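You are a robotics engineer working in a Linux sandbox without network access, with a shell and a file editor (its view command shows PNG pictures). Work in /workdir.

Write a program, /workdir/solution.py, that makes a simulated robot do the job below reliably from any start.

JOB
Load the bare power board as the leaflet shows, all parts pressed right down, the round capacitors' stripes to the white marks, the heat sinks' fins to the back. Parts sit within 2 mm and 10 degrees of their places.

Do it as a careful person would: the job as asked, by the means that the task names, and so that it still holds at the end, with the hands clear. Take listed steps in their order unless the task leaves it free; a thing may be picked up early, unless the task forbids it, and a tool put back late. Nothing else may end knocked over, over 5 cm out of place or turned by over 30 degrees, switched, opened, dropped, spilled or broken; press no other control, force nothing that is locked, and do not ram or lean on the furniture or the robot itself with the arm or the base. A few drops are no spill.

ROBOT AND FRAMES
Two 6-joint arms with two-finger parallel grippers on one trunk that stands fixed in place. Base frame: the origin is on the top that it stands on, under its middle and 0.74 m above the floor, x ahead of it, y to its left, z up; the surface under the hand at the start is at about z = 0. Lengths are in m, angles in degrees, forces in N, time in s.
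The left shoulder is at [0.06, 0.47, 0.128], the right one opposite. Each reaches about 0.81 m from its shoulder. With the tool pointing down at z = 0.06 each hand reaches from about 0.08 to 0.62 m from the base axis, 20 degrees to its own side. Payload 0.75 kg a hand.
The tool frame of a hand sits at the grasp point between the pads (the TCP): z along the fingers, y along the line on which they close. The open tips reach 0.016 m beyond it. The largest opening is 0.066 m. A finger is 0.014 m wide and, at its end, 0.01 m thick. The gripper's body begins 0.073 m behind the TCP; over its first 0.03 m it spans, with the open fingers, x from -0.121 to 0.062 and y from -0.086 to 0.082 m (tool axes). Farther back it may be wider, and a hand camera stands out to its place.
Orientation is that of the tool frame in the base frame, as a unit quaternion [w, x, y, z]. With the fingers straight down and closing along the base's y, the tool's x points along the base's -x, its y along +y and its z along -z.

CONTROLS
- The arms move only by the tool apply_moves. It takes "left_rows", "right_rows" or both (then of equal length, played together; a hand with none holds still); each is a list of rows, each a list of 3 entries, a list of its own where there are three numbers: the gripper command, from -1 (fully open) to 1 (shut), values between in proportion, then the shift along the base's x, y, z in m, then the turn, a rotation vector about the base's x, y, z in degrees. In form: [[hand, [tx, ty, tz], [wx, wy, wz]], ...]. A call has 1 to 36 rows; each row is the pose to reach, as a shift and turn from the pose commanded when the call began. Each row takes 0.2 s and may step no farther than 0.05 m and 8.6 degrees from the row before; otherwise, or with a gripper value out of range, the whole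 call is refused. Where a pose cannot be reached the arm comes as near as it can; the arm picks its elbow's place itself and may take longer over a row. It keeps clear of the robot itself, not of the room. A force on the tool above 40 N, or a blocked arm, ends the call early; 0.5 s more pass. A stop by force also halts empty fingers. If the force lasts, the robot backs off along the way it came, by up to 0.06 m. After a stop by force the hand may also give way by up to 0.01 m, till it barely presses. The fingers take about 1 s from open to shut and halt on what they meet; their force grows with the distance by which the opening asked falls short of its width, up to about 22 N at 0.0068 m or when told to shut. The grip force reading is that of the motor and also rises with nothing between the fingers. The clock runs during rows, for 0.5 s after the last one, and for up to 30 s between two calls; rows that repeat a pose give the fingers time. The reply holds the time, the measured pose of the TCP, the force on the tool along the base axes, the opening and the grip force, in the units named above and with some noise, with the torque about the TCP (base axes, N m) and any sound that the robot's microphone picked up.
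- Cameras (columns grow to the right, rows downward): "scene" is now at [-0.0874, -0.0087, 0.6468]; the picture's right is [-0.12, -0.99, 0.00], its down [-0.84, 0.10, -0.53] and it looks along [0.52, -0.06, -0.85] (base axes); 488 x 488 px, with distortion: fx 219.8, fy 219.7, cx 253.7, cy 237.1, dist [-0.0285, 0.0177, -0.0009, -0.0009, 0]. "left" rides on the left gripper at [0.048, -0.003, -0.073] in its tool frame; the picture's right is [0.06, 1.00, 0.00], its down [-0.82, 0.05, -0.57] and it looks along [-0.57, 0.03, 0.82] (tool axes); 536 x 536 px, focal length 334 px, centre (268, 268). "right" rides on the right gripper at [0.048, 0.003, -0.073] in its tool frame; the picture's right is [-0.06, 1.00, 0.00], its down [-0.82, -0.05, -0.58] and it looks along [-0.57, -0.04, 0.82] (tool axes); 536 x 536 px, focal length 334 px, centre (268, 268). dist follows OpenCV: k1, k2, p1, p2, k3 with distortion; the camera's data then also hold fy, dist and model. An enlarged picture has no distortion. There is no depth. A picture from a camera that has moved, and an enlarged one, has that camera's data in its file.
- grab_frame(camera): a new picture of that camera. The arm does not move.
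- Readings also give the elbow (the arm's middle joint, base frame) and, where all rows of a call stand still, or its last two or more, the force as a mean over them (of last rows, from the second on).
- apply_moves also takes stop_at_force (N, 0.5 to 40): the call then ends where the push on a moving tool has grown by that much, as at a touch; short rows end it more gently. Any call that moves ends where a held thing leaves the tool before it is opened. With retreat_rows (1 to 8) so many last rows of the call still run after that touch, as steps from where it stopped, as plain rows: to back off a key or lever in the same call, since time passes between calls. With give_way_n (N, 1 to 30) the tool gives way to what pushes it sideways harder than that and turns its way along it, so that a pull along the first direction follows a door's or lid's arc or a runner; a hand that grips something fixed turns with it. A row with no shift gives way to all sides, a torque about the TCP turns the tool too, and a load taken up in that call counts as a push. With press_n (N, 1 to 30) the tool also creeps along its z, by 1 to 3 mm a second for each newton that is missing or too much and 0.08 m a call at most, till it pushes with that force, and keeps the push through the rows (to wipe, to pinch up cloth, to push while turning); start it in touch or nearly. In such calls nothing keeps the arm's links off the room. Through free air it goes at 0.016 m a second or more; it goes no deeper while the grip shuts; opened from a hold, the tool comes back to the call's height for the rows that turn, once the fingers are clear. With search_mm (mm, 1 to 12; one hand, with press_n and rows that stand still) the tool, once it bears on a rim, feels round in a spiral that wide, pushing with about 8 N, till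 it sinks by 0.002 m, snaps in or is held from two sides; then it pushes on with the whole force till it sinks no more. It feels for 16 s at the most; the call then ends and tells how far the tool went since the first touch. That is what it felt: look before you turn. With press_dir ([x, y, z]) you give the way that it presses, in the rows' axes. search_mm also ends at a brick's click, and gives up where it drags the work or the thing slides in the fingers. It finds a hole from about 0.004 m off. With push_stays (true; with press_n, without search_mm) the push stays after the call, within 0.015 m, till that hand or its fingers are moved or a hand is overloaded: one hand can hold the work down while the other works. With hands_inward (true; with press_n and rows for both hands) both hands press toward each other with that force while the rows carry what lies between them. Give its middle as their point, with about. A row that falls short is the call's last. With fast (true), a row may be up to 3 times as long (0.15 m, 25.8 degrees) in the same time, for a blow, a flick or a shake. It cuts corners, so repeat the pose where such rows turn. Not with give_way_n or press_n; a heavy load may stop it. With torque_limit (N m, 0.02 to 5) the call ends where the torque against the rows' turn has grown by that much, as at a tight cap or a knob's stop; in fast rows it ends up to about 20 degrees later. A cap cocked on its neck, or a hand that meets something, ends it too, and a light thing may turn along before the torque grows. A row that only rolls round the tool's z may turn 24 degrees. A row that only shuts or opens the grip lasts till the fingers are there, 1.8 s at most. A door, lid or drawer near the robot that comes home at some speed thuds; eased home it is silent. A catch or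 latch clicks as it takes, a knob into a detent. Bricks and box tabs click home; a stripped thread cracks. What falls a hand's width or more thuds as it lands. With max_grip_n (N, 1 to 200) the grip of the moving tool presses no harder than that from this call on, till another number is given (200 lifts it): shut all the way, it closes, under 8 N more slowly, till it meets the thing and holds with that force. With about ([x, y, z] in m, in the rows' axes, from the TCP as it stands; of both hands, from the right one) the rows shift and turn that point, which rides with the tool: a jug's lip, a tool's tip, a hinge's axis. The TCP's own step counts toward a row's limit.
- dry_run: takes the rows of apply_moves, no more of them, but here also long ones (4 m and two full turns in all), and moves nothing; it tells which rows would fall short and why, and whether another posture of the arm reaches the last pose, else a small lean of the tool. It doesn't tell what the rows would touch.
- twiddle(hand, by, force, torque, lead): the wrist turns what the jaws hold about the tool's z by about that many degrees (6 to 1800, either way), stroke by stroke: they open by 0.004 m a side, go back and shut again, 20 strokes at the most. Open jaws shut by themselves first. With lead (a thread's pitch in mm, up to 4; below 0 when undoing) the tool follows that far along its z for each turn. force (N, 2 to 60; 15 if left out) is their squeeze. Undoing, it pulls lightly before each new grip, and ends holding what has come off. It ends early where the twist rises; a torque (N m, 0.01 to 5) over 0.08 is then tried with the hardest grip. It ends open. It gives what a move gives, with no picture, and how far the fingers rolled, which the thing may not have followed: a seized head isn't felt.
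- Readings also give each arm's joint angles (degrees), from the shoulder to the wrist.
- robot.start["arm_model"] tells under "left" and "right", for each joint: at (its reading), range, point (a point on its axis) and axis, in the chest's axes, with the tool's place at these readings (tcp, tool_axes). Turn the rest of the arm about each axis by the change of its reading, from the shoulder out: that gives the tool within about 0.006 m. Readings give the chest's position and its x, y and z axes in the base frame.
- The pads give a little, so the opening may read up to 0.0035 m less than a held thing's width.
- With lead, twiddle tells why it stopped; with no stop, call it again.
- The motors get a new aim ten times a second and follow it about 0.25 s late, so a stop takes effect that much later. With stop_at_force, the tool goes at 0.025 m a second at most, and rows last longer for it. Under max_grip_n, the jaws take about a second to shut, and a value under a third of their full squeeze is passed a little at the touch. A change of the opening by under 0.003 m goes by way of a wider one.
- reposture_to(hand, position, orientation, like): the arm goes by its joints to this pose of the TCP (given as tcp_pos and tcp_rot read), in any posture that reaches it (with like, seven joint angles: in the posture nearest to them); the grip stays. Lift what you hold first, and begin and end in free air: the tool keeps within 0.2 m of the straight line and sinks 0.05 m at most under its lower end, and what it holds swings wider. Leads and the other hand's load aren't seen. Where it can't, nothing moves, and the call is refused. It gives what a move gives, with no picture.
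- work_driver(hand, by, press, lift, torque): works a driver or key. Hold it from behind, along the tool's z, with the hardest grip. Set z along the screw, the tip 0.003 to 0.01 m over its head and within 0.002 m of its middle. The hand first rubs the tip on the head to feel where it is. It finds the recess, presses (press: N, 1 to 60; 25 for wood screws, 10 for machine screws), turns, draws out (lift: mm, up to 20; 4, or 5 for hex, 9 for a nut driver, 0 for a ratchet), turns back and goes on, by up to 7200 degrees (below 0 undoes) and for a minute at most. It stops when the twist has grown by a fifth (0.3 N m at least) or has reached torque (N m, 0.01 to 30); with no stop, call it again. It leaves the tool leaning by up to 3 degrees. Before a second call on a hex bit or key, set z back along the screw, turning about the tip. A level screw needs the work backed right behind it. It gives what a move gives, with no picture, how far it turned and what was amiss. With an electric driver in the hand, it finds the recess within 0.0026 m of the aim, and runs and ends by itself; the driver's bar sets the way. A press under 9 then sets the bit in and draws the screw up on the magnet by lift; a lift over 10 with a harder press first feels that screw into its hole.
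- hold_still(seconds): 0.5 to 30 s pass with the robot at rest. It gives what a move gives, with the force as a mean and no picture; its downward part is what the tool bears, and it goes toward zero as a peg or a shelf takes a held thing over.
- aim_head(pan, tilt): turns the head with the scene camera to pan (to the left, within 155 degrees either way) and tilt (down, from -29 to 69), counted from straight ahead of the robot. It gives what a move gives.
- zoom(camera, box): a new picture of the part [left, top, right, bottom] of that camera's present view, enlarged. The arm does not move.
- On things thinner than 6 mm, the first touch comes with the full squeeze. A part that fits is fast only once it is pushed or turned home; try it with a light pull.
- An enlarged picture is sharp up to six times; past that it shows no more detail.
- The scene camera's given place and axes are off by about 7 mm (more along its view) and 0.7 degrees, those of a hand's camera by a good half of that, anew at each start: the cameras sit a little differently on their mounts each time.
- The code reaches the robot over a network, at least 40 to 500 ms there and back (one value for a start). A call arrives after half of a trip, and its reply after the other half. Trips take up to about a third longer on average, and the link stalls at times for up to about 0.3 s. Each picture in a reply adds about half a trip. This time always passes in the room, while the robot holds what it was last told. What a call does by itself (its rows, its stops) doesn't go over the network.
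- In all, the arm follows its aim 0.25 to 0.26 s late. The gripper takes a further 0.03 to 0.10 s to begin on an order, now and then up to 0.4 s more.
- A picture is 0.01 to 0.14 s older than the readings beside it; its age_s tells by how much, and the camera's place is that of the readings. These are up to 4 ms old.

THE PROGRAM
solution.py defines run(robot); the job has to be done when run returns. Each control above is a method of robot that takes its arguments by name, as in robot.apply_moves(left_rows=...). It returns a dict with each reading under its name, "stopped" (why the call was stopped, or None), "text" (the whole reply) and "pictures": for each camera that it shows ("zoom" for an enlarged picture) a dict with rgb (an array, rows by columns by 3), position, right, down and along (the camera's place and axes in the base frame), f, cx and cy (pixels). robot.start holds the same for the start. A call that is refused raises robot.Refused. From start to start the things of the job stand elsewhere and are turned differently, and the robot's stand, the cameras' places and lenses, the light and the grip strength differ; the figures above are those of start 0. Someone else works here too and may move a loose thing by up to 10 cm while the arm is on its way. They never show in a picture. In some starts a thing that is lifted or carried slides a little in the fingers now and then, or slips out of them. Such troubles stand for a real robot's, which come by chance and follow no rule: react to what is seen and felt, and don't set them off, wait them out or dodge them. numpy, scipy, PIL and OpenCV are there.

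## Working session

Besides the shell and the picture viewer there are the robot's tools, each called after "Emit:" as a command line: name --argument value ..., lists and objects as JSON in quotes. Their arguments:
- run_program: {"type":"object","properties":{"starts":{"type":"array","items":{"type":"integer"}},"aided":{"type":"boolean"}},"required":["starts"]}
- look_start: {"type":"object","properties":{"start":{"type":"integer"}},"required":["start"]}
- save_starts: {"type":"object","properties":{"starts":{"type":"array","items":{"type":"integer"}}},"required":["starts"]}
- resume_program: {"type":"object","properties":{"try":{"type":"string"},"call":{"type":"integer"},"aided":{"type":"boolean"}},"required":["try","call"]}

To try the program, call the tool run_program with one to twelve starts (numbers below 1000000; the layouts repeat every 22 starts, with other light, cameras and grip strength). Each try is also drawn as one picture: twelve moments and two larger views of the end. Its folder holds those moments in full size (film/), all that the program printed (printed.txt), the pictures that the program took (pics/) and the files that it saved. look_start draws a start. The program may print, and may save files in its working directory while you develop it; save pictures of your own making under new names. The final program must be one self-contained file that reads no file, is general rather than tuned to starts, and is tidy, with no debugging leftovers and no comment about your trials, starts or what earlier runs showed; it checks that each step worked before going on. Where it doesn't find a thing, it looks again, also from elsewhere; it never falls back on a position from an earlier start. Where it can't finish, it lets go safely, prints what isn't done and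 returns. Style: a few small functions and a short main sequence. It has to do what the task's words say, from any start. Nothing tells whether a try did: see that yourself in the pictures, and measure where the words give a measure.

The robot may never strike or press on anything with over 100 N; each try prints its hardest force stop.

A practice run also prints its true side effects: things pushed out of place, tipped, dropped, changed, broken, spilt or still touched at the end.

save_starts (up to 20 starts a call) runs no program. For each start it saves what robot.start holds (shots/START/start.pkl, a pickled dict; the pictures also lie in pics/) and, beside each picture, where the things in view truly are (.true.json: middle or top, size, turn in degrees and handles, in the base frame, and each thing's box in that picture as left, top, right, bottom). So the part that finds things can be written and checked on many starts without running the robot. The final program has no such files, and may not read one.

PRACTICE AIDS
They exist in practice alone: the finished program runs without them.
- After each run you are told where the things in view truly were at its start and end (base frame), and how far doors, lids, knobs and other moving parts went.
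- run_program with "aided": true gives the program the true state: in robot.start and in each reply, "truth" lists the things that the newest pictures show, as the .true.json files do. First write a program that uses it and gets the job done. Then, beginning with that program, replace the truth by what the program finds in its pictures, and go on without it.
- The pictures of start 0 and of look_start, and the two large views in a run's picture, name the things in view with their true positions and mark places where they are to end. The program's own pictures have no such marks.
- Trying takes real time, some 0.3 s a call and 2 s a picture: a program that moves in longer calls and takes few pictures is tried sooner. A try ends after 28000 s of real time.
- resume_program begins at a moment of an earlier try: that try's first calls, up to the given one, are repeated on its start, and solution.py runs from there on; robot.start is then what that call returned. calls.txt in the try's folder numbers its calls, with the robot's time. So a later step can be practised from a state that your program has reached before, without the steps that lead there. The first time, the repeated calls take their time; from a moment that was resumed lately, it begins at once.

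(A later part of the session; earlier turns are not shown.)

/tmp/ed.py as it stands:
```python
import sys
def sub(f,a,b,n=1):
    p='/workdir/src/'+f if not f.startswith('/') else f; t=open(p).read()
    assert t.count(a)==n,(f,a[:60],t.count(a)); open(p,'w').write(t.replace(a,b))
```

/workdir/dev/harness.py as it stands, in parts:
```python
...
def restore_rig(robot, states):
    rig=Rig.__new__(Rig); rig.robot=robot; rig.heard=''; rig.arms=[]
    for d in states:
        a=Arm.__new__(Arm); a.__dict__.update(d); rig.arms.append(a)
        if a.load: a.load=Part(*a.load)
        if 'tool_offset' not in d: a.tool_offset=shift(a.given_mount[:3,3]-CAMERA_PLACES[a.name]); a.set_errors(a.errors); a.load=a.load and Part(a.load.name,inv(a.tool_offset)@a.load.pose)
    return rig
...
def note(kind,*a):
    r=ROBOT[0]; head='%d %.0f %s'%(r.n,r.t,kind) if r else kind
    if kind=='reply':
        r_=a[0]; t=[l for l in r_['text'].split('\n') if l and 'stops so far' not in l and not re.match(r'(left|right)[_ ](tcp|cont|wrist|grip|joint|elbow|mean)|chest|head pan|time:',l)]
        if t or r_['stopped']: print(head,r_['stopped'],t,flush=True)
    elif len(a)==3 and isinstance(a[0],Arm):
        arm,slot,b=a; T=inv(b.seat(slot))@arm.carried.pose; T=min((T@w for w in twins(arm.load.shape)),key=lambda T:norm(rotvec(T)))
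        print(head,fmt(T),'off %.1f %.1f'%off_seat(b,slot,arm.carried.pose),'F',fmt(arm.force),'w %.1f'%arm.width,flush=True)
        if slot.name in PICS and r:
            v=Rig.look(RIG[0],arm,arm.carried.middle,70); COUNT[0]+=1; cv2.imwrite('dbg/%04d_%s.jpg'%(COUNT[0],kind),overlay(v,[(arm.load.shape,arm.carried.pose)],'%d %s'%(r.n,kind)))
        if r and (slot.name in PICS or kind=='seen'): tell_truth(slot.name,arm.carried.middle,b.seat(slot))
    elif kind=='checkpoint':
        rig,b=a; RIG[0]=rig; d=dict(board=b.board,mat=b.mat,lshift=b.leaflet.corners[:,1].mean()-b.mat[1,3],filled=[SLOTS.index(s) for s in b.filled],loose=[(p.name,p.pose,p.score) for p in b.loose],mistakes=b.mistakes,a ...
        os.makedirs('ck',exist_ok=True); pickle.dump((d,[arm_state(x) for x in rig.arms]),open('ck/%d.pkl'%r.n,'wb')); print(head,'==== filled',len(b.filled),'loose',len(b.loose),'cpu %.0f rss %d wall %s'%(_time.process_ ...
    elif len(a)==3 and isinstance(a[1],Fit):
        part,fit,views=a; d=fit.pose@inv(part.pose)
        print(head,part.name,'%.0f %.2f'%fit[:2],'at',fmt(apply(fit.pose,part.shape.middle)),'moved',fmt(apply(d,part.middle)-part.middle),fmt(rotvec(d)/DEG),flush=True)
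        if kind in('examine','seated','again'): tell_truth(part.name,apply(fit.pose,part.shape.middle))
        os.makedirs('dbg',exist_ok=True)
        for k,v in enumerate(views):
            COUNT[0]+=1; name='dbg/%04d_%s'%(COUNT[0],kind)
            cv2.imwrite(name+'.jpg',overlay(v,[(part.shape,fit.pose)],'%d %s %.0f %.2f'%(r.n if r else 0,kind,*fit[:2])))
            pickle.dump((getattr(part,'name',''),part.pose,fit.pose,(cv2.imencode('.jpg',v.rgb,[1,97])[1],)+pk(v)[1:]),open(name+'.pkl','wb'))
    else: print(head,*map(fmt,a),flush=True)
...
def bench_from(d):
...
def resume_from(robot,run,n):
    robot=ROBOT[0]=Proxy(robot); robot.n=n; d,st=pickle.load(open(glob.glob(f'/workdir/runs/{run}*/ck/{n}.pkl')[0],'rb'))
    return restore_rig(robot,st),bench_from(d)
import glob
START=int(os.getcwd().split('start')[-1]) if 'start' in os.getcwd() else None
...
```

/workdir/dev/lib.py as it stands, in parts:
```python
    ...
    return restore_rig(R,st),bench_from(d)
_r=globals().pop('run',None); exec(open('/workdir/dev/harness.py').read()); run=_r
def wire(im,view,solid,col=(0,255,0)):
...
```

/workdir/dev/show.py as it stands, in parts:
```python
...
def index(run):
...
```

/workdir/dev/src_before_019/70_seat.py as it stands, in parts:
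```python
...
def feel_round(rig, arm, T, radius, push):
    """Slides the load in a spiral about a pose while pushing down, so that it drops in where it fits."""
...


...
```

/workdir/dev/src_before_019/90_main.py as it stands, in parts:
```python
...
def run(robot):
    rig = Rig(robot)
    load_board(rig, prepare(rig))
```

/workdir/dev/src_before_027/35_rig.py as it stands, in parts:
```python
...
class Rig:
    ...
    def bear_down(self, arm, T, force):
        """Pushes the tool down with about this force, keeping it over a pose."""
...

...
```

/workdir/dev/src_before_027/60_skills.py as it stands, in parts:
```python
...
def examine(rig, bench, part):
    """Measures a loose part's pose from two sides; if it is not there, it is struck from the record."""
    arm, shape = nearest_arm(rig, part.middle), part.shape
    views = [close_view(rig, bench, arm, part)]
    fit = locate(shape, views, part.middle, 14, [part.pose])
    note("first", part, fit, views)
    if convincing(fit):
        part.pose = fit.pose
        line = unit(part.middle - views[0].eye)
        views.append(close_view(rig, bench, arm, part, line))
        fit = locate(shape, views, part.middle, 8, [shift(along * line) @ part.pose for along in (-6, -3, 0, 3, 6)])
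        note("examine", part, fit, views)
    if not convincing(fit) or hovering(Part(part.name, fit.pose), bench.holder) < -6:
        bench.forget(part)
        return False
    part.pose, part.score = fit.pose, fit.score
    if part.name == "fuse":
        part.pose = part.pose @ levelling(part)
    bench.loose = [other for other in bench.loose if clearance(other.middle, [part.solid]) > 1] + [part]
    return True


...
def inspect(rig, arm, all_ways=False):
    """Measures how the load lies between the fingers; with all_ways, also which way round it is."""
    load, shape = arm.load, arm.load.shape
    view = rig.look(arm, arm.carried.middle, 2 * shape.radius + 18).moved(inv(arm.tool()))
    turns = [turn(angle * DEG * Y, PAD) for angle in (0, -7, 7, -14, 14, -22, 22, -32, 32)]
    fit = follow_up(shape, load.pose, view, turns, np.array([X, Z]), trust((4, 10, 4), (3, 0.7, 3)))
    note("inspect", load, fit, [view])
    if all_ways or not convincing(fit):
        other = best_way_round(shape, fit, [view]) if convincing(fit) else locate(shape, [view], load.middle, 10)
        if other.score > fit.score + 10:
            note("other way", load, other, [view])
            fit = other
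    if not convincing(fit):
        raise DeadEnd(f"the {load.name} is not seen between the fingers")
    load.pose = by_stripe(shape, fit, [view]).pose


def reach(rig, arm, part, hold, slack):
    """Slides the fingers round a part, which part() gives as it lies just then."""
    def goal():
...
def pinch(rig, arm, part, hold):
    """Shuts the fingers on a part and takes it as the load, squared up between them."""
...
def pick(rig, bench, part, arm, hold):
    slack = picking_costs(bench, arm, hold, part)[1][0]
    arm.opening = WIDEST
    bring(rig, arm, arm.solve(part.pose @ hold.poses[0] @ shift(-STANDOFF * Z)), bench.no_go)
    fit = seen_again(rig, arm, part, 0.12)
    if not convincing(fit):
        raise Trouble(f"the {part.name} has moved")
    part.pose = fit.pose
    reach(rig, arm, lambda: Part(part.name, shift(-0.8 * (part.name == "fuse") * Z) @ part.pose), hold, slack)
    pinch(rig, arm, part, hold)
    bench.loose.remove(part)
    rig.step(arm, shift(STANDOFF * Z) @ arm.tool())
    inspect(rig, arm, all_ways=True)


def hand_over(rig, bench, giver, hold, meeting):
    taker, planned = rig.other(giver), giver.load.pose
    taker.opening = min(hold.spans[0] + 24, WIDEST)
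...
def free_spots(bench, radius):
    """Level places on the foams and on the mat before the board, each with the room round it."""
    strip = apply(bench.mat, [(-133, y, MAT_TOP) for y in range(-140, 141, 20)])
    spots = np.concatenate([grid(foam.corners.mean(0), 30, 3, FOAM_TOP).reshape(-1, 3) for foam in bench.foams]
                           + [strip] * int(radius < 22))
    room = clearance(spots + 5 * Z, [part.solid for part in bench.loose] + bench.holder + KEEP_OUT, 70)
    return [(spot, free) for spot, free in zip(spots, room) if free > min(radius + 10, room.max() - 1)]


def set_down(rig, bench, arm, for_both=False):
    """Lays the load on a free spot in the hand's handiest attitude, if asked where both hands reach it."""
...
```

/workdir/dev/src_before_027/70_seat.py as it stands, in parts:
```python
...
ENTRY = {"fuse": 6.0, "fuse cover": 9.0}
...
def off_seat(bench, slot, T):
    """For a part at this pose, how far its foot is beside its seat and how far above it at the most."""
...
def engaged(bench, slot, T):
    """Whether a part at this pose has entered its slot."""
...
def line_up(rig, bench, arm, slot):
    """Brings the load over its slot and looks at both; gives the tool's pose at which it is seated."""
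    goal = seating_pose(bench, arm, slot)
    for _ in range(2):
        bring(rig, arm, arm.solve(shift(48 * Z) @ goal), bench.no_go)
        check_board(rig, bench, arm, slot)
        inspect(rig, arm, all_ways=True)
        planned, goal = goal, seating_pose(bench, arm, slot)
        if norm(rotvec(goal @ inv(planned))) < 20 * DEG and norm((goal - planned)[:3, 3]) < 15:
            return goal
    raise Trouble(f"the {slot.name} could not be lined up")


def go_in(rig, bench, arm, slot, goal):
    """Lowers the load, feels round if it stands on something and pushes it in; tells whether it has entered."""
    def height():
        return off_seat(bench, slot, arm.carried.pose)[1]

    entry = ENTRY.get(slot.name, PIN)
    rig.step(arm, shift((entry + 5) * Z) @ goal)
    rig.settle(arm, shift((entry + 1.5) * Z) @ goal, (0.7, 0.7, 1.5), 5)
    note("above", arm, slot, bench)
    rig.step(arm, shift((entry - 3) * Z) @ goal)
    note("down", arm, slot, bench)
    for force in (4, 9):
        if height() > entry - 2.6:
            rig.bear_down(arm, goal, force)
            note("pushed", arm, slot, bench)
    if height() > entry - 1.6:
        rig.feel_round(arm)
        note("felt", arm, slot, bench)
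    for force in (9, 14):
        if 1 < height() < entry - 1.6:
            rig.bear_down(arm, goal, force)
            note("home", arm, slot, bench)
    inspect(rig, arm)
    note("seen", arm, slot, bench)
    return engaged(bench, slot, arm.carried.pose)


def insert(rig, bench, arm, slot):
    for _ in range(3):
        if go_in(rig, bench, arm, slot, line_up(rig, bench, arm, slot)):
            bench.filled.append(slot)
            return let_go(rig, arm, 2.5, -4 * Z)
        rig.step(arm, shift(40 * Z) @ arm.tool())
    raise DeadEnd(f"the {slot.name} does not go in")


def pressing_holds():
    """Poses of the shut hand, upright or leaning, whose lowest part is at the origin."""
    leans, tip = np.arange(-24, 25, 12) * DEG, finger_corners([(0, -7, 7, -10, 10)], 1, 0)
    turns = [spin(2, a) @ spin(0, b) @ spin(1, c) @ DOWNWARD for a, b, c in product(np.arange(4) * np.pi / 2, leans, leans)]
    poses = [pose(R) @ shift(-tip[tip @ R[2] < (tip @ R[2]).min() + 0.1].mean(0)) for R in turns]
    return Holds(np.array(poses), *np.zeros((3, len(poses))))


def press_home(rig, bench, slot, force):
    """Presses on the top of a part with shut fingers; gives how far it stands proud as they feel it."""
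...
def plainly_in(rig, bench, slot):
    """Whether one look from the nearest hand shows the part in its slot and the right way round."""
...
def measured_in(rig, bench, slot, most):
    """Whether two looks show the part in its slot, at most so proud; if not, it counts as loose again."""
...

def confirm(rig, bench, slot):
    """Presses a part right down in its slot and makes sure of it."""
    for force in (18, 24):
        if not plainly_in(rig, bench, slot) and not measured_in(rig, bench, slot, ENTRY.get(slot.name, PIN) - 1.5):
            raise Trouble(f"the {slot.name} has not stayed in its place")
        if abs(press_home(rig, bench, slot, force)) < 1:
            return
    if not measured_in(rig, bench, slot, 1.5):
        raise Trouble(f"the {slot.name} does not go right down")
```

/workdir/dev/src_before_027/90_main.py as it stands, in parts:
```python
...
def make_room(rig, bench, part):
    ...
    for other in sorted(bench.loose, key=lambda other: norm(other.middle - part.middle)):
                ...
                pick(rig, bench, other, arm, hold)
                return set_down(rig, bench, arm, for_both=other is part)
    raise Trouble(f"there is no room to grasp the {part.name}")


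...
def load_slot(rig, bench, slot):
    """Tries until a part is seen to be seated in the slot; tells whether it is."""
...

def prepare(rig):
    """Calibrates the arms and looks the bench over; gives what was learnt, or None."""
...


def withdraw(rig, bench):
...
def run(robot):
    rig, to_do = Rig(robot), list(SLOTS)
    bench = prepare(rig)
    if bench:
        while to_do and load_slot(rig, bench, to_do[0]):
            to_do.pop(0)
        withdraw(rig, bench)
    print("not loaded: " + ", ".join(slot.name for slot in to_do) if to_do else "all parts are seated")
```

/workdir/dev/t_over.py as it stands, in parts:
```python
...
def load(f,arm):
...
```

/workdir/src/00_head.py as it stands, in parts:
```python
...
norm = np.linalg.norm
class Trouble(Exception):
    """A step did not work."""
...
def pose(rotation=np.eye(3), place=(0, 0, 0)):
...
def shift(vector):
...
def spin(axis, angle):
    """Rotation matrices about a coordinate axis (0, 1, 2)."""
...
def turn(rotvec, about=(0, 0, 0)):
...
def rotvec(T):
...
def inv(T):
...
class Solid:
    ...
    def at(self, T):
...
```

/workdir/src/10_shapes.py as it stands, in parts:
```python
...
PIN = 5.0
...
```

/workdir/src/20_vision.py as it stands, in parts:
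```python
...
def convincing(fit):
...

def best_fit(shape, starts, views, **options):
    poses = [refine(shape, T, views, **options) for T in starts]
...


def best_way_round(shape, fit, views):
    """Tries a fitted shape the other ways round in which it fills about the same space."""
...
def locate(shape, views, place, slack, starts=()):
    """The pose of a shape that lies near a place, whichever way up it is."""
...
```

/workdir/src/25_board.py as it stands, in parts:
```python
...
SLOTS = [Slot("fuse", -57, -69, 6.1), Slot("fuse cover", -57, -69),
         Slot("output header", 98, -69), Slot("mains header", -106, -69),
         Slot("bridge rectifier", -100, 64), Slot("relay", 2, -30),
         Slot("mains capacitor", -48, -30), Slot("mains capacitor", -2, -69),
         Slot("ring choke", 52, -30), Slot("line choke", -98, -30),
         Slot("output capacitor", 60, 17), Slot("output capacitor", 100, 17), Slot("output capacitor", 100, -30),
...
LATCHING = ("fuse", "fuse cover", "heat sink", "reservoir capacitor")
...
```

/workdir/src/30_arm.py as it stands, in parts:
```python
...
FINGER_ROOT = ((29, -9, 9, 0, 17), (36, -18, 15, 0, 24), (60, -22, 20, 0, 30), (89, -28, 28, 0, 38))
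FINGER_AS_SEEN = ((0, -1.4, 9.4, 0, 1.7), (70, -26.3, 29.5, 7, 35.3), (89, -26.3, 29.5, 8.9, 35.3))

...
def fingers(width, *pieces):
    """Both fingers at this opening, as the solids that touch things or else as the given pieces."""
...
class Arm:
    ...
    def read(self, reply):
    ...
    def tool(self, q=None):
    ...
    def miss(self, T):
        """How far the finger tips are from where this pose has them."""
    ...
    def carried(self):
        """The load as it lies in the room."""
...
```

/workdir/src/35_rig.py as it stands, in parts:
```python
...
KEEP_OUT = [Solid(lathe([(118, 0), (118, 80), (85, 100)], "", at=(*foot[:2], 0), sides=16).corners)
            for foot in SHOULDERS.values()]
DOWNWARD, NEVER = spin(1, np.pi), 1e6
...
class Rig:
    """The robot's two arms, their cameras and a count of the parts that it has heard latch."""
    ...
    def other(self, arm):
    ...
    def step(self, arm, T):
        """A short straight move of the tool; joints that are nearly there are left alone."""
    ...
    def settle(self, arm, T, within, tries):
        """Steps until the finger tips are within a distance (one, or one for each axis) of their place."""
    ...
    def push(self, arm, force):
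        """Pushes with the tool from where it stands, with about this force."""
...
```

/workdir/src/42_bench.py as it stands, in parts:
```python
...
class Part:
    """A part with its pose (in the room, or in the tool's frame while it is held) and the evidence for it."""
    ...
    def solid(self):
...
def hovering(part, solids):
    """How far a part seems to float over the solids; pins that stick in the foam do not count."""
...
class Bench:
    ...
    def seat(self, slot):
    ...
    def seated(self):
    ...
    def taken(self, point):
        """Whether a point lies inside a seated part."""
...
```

```bash
cd /workdir; cat > /tmp/e2.py <<'E'
from ed import sub
sub('20_vision.py','''def best_fit(shape''','''def unless_beaten(fit, other):
    return other if other.score > fit.score + 10 else fit


def best_fit(shape''')
sub('60_skills.py','''        other = best_way_round(shape, fit, [view]) if convincing(fit) else locate(shape, [view], load.middle, 10)
        if other.score > fit.score + 10:
            note("other way", load, other, [view])
            fit = other
    if not convincing(fit):
''','''        fit = unless_beaten(fit, best_fit(shape, [fit.pose @ turn(np.pi * Z, shape.middle)], [view]))
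        fit = unless_beaten(fit, best_way_round(shape, fit, [view]) if convincing(fit)
                            else locate(shape, [view], load.middle, 10))
        note("other way", load, fit, [view])
    if fit.share < 0.6 and not convincing(fit):
''')
sub('60_skills.py','''    if not convincing(fit) or hovering(Part(part.name, fit.pose), bench.holder) < -6:
''','''    found = Part(part.name, fit.pose)
    if not convincing(fit) or hovering(found, bench.holder) < -6 or bench.taken(found.middle) and part.name != "fuse cover":
''')
sub('60_skills.py','''    reach(rig, arm, lambda: Part(part.name, shift(-0.8 * (part.name == "fuse") * Z) @ part.pose), hold, slack)
    pinch(rig, arm, part, hold)
    bench.loose.remove(part)
''','''    try:
        reach(rig, arm, lambda: Part(part.name, shift(-0.8 * (part.name == "fuse") * Z) @ part.pose), hold, slack)
    except Trouble:
        bench.snags += [solid.at(arm.tool()) for solid in fingers(arm.gap, BEYOND_FINGER)]
        raise
    pinch(rig, arm, part, hold)
    bench.loose.remove(part)
    bench.snags = []
''')
sub('30_arm.py','''FINGER_AS_SEEN =''','''BEYOND_FINGER = ((-6, -7, 7, 0, 10), (0, -7, 7, 0, 10))
FINGER_AS_SEEN =''')
sub('60_skills.py','''+ bench.holder + KEEP_OUT, 70)''','''+ bench.holder + bench.rests + KEEP_OUT, 70)''')
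sub('90_main.py','''                return set_down(rig, bench, arm, for_both=other is part)
''','''                return set_down(rig, bench, arm, for_both=other is part)
    bench.snags = []
''')
sub('70_seat.py',open('/workdir/src/70_seat.py').read().split('def go_in')[1].split('def insert')[0].join(('def go_in','')),
'''def firm_pushes(bench, slot, T):
    """Forces for a part that has entered; the fuse is also worked lengthwise, off the stops at its ends."""
    inward = bench.board[:3, 0] * np.sign((bench.seat(slot) - T)[:3, 3] @ bench.board[:3, 0])
    return [side * inward - 13 * Z for side in ((0, 4, -4, 8, -8) if slot.name == "fuse" else (0, 0))]


def go_in(rig, bench, arm, slot, goal):
    """Lowers the load, pushes it in and feels round if it stands on something; tells whether it has entered."""
    def height():
        return off_seat(bench, slot, arm.carried.pose)[1]

    def short(level):
        return rig.latched <= latched if slot.name in LATCHING else height() > level

    def work(forces):
        for force in forces:
            if short(1) and (force[2] > -10 or height() < entry - 1.6):
                rig.push(arm, force)
                note("pushed", arm, slot, bench)

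    entry, latched = ENTRY.get(slot.name, PIN), rig.latched
    rig.step(arm, shift((entry + 5) * Z) @ goal)
    rig.settle(arm, shift((entry + 1.5) * Z) @ goal, (0.7, 0.7, 1.5), 5)
    note("above", arm, slot, bench)
    rig.step(arm, shift((entry - 3) * Z) @ goal)
    note("down", arm, slot, bench)
    work([-4 * Z, -9 * Z, *firm_pushes(bench, slot, arm.carried.pose)])
    if short(2.2):
        rig.feel_round(arm)
        note("felt", arm, slot, bench)
        work(firm_pushes(bench, slot, arm.carried.pose))
    if rig.latched > latched:
        return True
    with suppress(DeadEnd):
        inspect(rig, arm)
    note("seen", arm, slot, bench)
    return engaged(bench, slot, arm.carried.pose)


''')
sub('70_seat.py','''    """Poses of the shut hand, upright or leaning, whose lowest part is at the origin."""''',
'''    """Poses of the shut hand, upright or leaning, with its tips across a part and their lowest point at the origin."""''')
sub('70_seat.py','''    turns = [spin(2, a) @ spin(0, b) @ spin(1, c) @ DOWNWARD for a, b, c in product(np.arange(4) * np.pi / 2, leans, leans)]''',
'''    turns = [spin(2, a) @ spin(0, b) @ spin(1, c) @ DOWNWARD for a, b, c in product((-np.pi / 2, np.pi / 2), leans, leans)]''')
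sub('70_seat.py','''    for _ in range(2):
        rig.bear_down(arm, goal, force)
        note("top press", arm.name, arm.miss(goal), arm.force)
''','''    for share in (0.6, 1, 1):
        if arm.miss(goal)[2] > -2:
            rig.push(arm, -share * force * Z)
            note("top press", arm.name, arm.miss(goal), arm.force, goal[2, :2] * 57)
''')
t=open('/workdir/src/70_seat.py').read()
sub('70_seat.py',t[t.index('def confirm'):],'''def check_in_place(rig, bench, slot):
    if not plainly_in(rig, bench, slot) and not measured_in(rig, bench, slot, ENTRY.get(slot.name, PIN) - 1.5):
        raise Trouble(f"the {slot.name} has not stayed in its place")


def unlatched(rig, bench):
    """How many of the parts on the board have yet to be heard to latch."""
    return sum(slot.name in LATCHING for slot in bench.filled) - rig.latched


def confirm(rig, bench, slot):
    """Presses a part right down in its slot and makes sure of it by sound or touch, or else by sight."""
    check_in_place(rig, bench, slot)
    for force in (16, 24):
        proud = press_home(rig, bench, slot, force)
        check_in_place(rig, bench, slot)
        if unlatched(rig, bench) <= 0 if slot.name in LATCHING else -2 < proud < 1:
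            return
    if not measured_in(rig, bench, slot, 1.5):
        raise Trouble(f"the {slot.name} does not go right down")
''')
sub('90_main.py','''def prepare(rig):''','''def latch_again(rig, bench):
    """Goes over the latching parts again if one has been heard to come loose; tells whether all are seated."""
    for slot in [slot for slot in bench.filled[::-1] if slot.name in LATCHING and slot.name != "fuse"]:
        if unlatched(rig, bench) > 0 and not load_slot(rig, bench, slot):
            return False
    rig.latched += unlatched(rig, bench)
    return True


def prepare(rig):''')
sub('90_main.py','''    rig, to_do = Rig(robot), list(SLOTS)
    bench = prepare(rig)
    if bench:
        while to_do and load_slot(rig, bench, to_do[0]):
            to_do.pop(0)
        withdraw(rig, bench)
    print("not loaded: " + ", ".join(slot.name for slot in to_do) if to_do else "all parts are seated")''',
'''    rig = Rig(robot)
    bench = prepare(rig)
    if not bench:
        return print("nothing is loaded")
    for slot in SLOTS:
        if not (load_slot(rig, bench, slot) and latch_again(rig, bench)):
            break
    withdraw(rig, bench)
    missing = [slot.name for slot in SLOTS if slot not in bench.filled]
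    print("not loaded: " + ", ".join(missing) if missing else "all parts are seated")''')
# --- harness
H='/workdir/dev/harness.py'
sub(H,"rig.robot=robot; rig.heard=''; rig.arms=[]","rig.robot=robot; rig.latched=0; rig.arms=[]")
sub(H,"a.__dict__.update(d); rig.arms.append(a)","a.gains=np.ones(3); a.__dict__.update(d); rig.arms.append(a)")
sub(H,"    if kind=='reply':\n","    if kind=='heard':\n        if a[0]: print(head,*a,flush=True)\n    elif kind=='other way' and norm(rotvec(a[1].pose@inv(a[0].pose)))<.3: pass\n    elif kind=='reply':\n")
sub(H,"chest|head pan|time:","chest|head pan|time:|heard")
sub(H,"mistakes=b.mistakes,astray=b.astray)","mistakes=b.mistakes,astray=b.astray,latched=rig.latched)")
sub(H,"    return restore_rig(robot,st),bench_from(d)\nimport glob","    rig,b=restore_rig(robot,st),bench_from(d); rig.latched=d.get('latched',sum(s.name in LATCHING for s in b.filled)); RIG[0]=rig\n    return rig,b\nimport glob")
E
cd /tmp && python3 e2.py; cd /workdir; python3 dev/build.py; cat dev/sim.py | head -60; cat dev/fake.py | head -80
```

```text
2327 lines
"""Offline stand-in: kinematics with friction, parts that follow the fingers, vision replaced by the truth. Tests the logic only."""
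from lib import *
import lib
G=globals()
class Fake:
    class Refused(Exception): pass
    def __init__(s,n,world):
        s.start=pickle.load(open(f'/workdir/shots/{n}/start.pkl','rb')); s.arms={h:Arm(h,s.start) for h in SHOULDERS}; s.t=0; s.w={h:66 for h in SHOULDERS}; s.world=world; s.held={}; s.rng=np.random.default_rng(n)
    def reply(s,stopped=None):
        r={'stopped':stopped,'text':'','time':s.t}
        for h,a in s.arms.items():
            q=a.q/DEG*((-1,1,1,-1,1,-1) if h=='left' else 1)
            r.update({h+'_joint angles':np.insert(q,2,0),h+'_tcp_pos':a.nominal(a.q)[:3,3]/1e3,h+'_gripper_width':s.w[h]/1e3,h+'_contact_force':[0,0,0]})
        return r
    def reposture_to(s,hand,position,orientation,like):
        s.arms[hand].aim=pose(Rotation.from_quat(np.roll(orientation,-1)).as_matrix(),np.array(position)*1e3); s.t+=.8; return s.reply()
    def apply_moves(s,**k):
        stopped=None
        for h,a in s.arms.items():
            rows=k.get(h+'_rows')
            if rows is None: continue
            assert len(rows)<=36; prev=a.aim; n=len(rows)
            for g,t,w in rows:
                T=pose(Rotation.from_rotvec(w,degrees=True).as_matrix()@a.aim[:3,:3],a.aim[:3,3]+np.array(t)*1e3)
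                assert norm(T[:3,3]-prev[:3,3])<50 and norm(rotvec(T@inv(prev)))<8.6*DEG; prev=T
                q=a.nominal_angles(shift(s.rng.normal(0,.4,3))@T); gv=give(q); d=q-gv-a.q; f=FRICTION+LOAD_FRICTION*abs(gv); a.q=a.q+d-np.clip(d,-f,f)
            a.aim=T; want=(1-g)*33
            if h in s.held:
                p,rel=s.held[h]; p.pose=a.tool()@rel
                if True:
                    slot=min((x for x in SLOTS if x.name==p.name),key=lambda x:norm(BENCH.seat(x)[:3,3]-p.pose[:3,3])); dz=BENCH.seat(slot)[2,3]-p.pose[2,3]
                    if norm((BENCH.seat(slot)-p.pose)[:2,3])<6 and (dz>0 or 'press_n' in k): a.q=a.solve(shift(dz*Z)@a.tool()); p.pose=a.tool()@rel
                if want>0: del s.held[h]
                elif n>8 and len(s.held)==1 and s.rng.random()<DROP:
                    del s.held[h]; stopped='dropped'; p.pose=pose(spin(2,s.rng.uniform(0,7))@spin(0,np.pi/2),(s.rng.uniform(250,420),BENCH.board[1,3]+s.rng.choice([-1,1])*s.rng.uniform(200,380),0)); p.pose[2,3]=15-apply(p.pose,p.shape.corners)[:,2].min()
            if h not in s.held:
                if want==0 and s.w[h]>0:
                    for p in s.world:
                        if p.solid.distance(apply(a.tool(),[(x,0,z) for x in (-5,0,5) for z in (8,14)])).min()<0:
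                            s.held[h]=(p,inv(a.tool())@p.pose); want=np.ptp(apply(s.held[h][1],p.shape.corners)[:,1])-.8; break
                s.w[h]=want
                if want==0:
                    tip=apply(a.tool(),finger_corners([(0,-7,7,-10,10)],1,0))
                    for p in s.world:
                        dz=apply(p.pose,p.shape.corners)[:,2].max()-tip[:,2].min()
                        if norm(p.middle[:2]-tip.mean(0)[:2])<14 and dz>0: a.q=a.solve(shift(dz*Z)@a.tool()); tip[:,2]+=dz
        s.t+=0.2*n+0.7; return s.reply(stopped)
def true_fit(shape,place,within):
    ps=[p for p in WORLD if p.shape is shape and norm(p.middle-place)<within]
    return Fit(60,.8,ps[0].pose.copy()) if ps else Fit(-5,.2,shift(place))
MOVED=[np.eye(4)]
class V(View):
    def moved(s,T): MOVED[0]=T; v=View.moved(s,T); v.T=T; return v
def look(rig,arm,at=None,span=70):
    rig.robot._r.t+=.4; return V(np.zeros((536,536,3),np.uint8),334,(267.5,267.5),arm.tool()@arm.mount)
def in_frame(shape,place,view,within):
    T=getattr(view,'T',np.eye(4)); f=true_fit(shape,apply(inv(T),place),within); return f._replace(pose=T@f.pose)
def like(sh,T,f):
    if sh is not SHAPES['fuse']: return f
    return f._replace(pose=min((f.pose@turn(a*DEG*X) for a in range(360)),key=lambda U:-np.sum(U[:3,:3]*T[:3,:3])))
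"""kinematics-only stand-in robot for smoke tests"""
from lib import *
class Fake:
    class Refused(Exception): pass
    def __init__(s,n=1):
        s.start=pickle.load(open(f'/workdir/shots/{n}/start.pkl','rb')); s.arms={h:Arm(h,s.start) for h in SHOULDERS}; s.t=0; s.w={h:66 for h in SHOULDERS}
    def reply(s):
        r={'stopped':None,'text':'','time':s.t}
        for h,a in s.arms.items():
            q=a.q/DEG*((-1,1,1,-1,1,-1) if h=='left' else 1)
            r.update({h+'_joint angles':np.insert(q,2,0),h+'_tcp_pos':a.nominal(a.q)[:3,3]/1e3,h+'_gripper_width':s.w[h]/1e3,h+'_contact_force':[0,0,0]})
        return r
    def apply_moves(s,**k):
        for h,a in s.arms.items():
            rows=k.get(h+'_rows')
            if rows is None: continue
            assert len(rows)<=36; prev=a.aim; n=len(rows)
            for g,t,w in rows:
                T=pose(Rotation.from_rotvec(w,degrees=True).as_matrix()@a.aim[:3,:3],a.aim[:3,3]+np.array(t)*1e3)
                assert norm(T[:3,3]-prev[:3,3])<50 and norm(rotvec(T@inv(prev)))<8.6*DEG; prev=T
                q=a.nominal_angles(T); d=q-give(q)-a.q; a.q=a.q+d-np.clip(d,-FRICTION,FRICTION)
            a.aim=T; s.w[h]=(1-g)*33
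        s.t+=0.2*n+0.7; return s.reply()
    def grab_frame(s,camera):
        a=s.arms[camera]; C=a.nominal(a.q)@a.given_mount; p=dict(s.start['pictures'][camera]); src=rawview(p)
        if not hasattr(s,'src'): s.src=rawview(s.start['pictures']['left'])
        v=View(None,p['f'],(267.5,267.5),C); px=np.stack(np.meshgrid(np.arange(536),np.arange(536)),-1)
        p.update(position=C[:3,3]/1e3,right=C[:3,0],down=C[:3,1],along=C[:3,2],rgb=sample(s.src.rgb,s.src.project(v.on_level(px,37.5))))
        return {'pictures':{camera:p}}
    def zoom(s,camera,box): return {'pictures':{'zoom':s.grab_frame(camera)['pictures'][camera]}}
if __name__=='__main__':
    os.chdir('/tmp'); r=Fake(8); t=time.time(); run(r); print(r.t,time.time()-t)
```

```bash
cd /workdir; ls; wc -l src/*; cat dev/exp11.py; cat dev/build.py
```

```text
dev
pics
runs
shots
solution.py
src
start0
   160 src/00_head.py
   202 src/10_shapes.py
   389 src/20_vision.py
    76 src/25_board.py
   185 src/30_arm.py
   266 src/35_rig.py
    77 src/40_calibrate.py
    82 src/42_bench.py
   165 src/45_survey.py
   249 src/50_plan.py
   162 src/60_skills.py
   184 src/70_seat.py
   135 src/90_main.py
  2332 total
TRIES=5
def run(robot):
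    if START in NULL:
        for _ in range(60): robot.hold_still(seconds=30)
        return
    rig=Rig(robot); bench=prepare(rig)
    for slot in SLOTS:
        t=robot.t; ok=load_slot(rig,bench,slot); print('RESULT',slot.name,ok,'%.0f %.0f'%(robot.t,robot.t-t))
        if not ok:
            with suppress(Trouble): free_hands(rig,bench)
    withdraw(rig,bench)
NULL=(3,)
import glob,sys,re
fs=sorted(glob.glob('/workdir/src/*.py'))
txt='\n\n'.join(open(f).read() for f in fs)
if len(sys.argv)==1: txt=re.sub(r'(?m)^ *note\(.*\n','',txt)
for extra in sys.argv[1:]: txt+='\n\n'+open(extra).read()
compile(txt,'solution.py','exec')
open('/workdir/solution.py','w').write(txt); print(len(txt.splitlines()),'lines')
```

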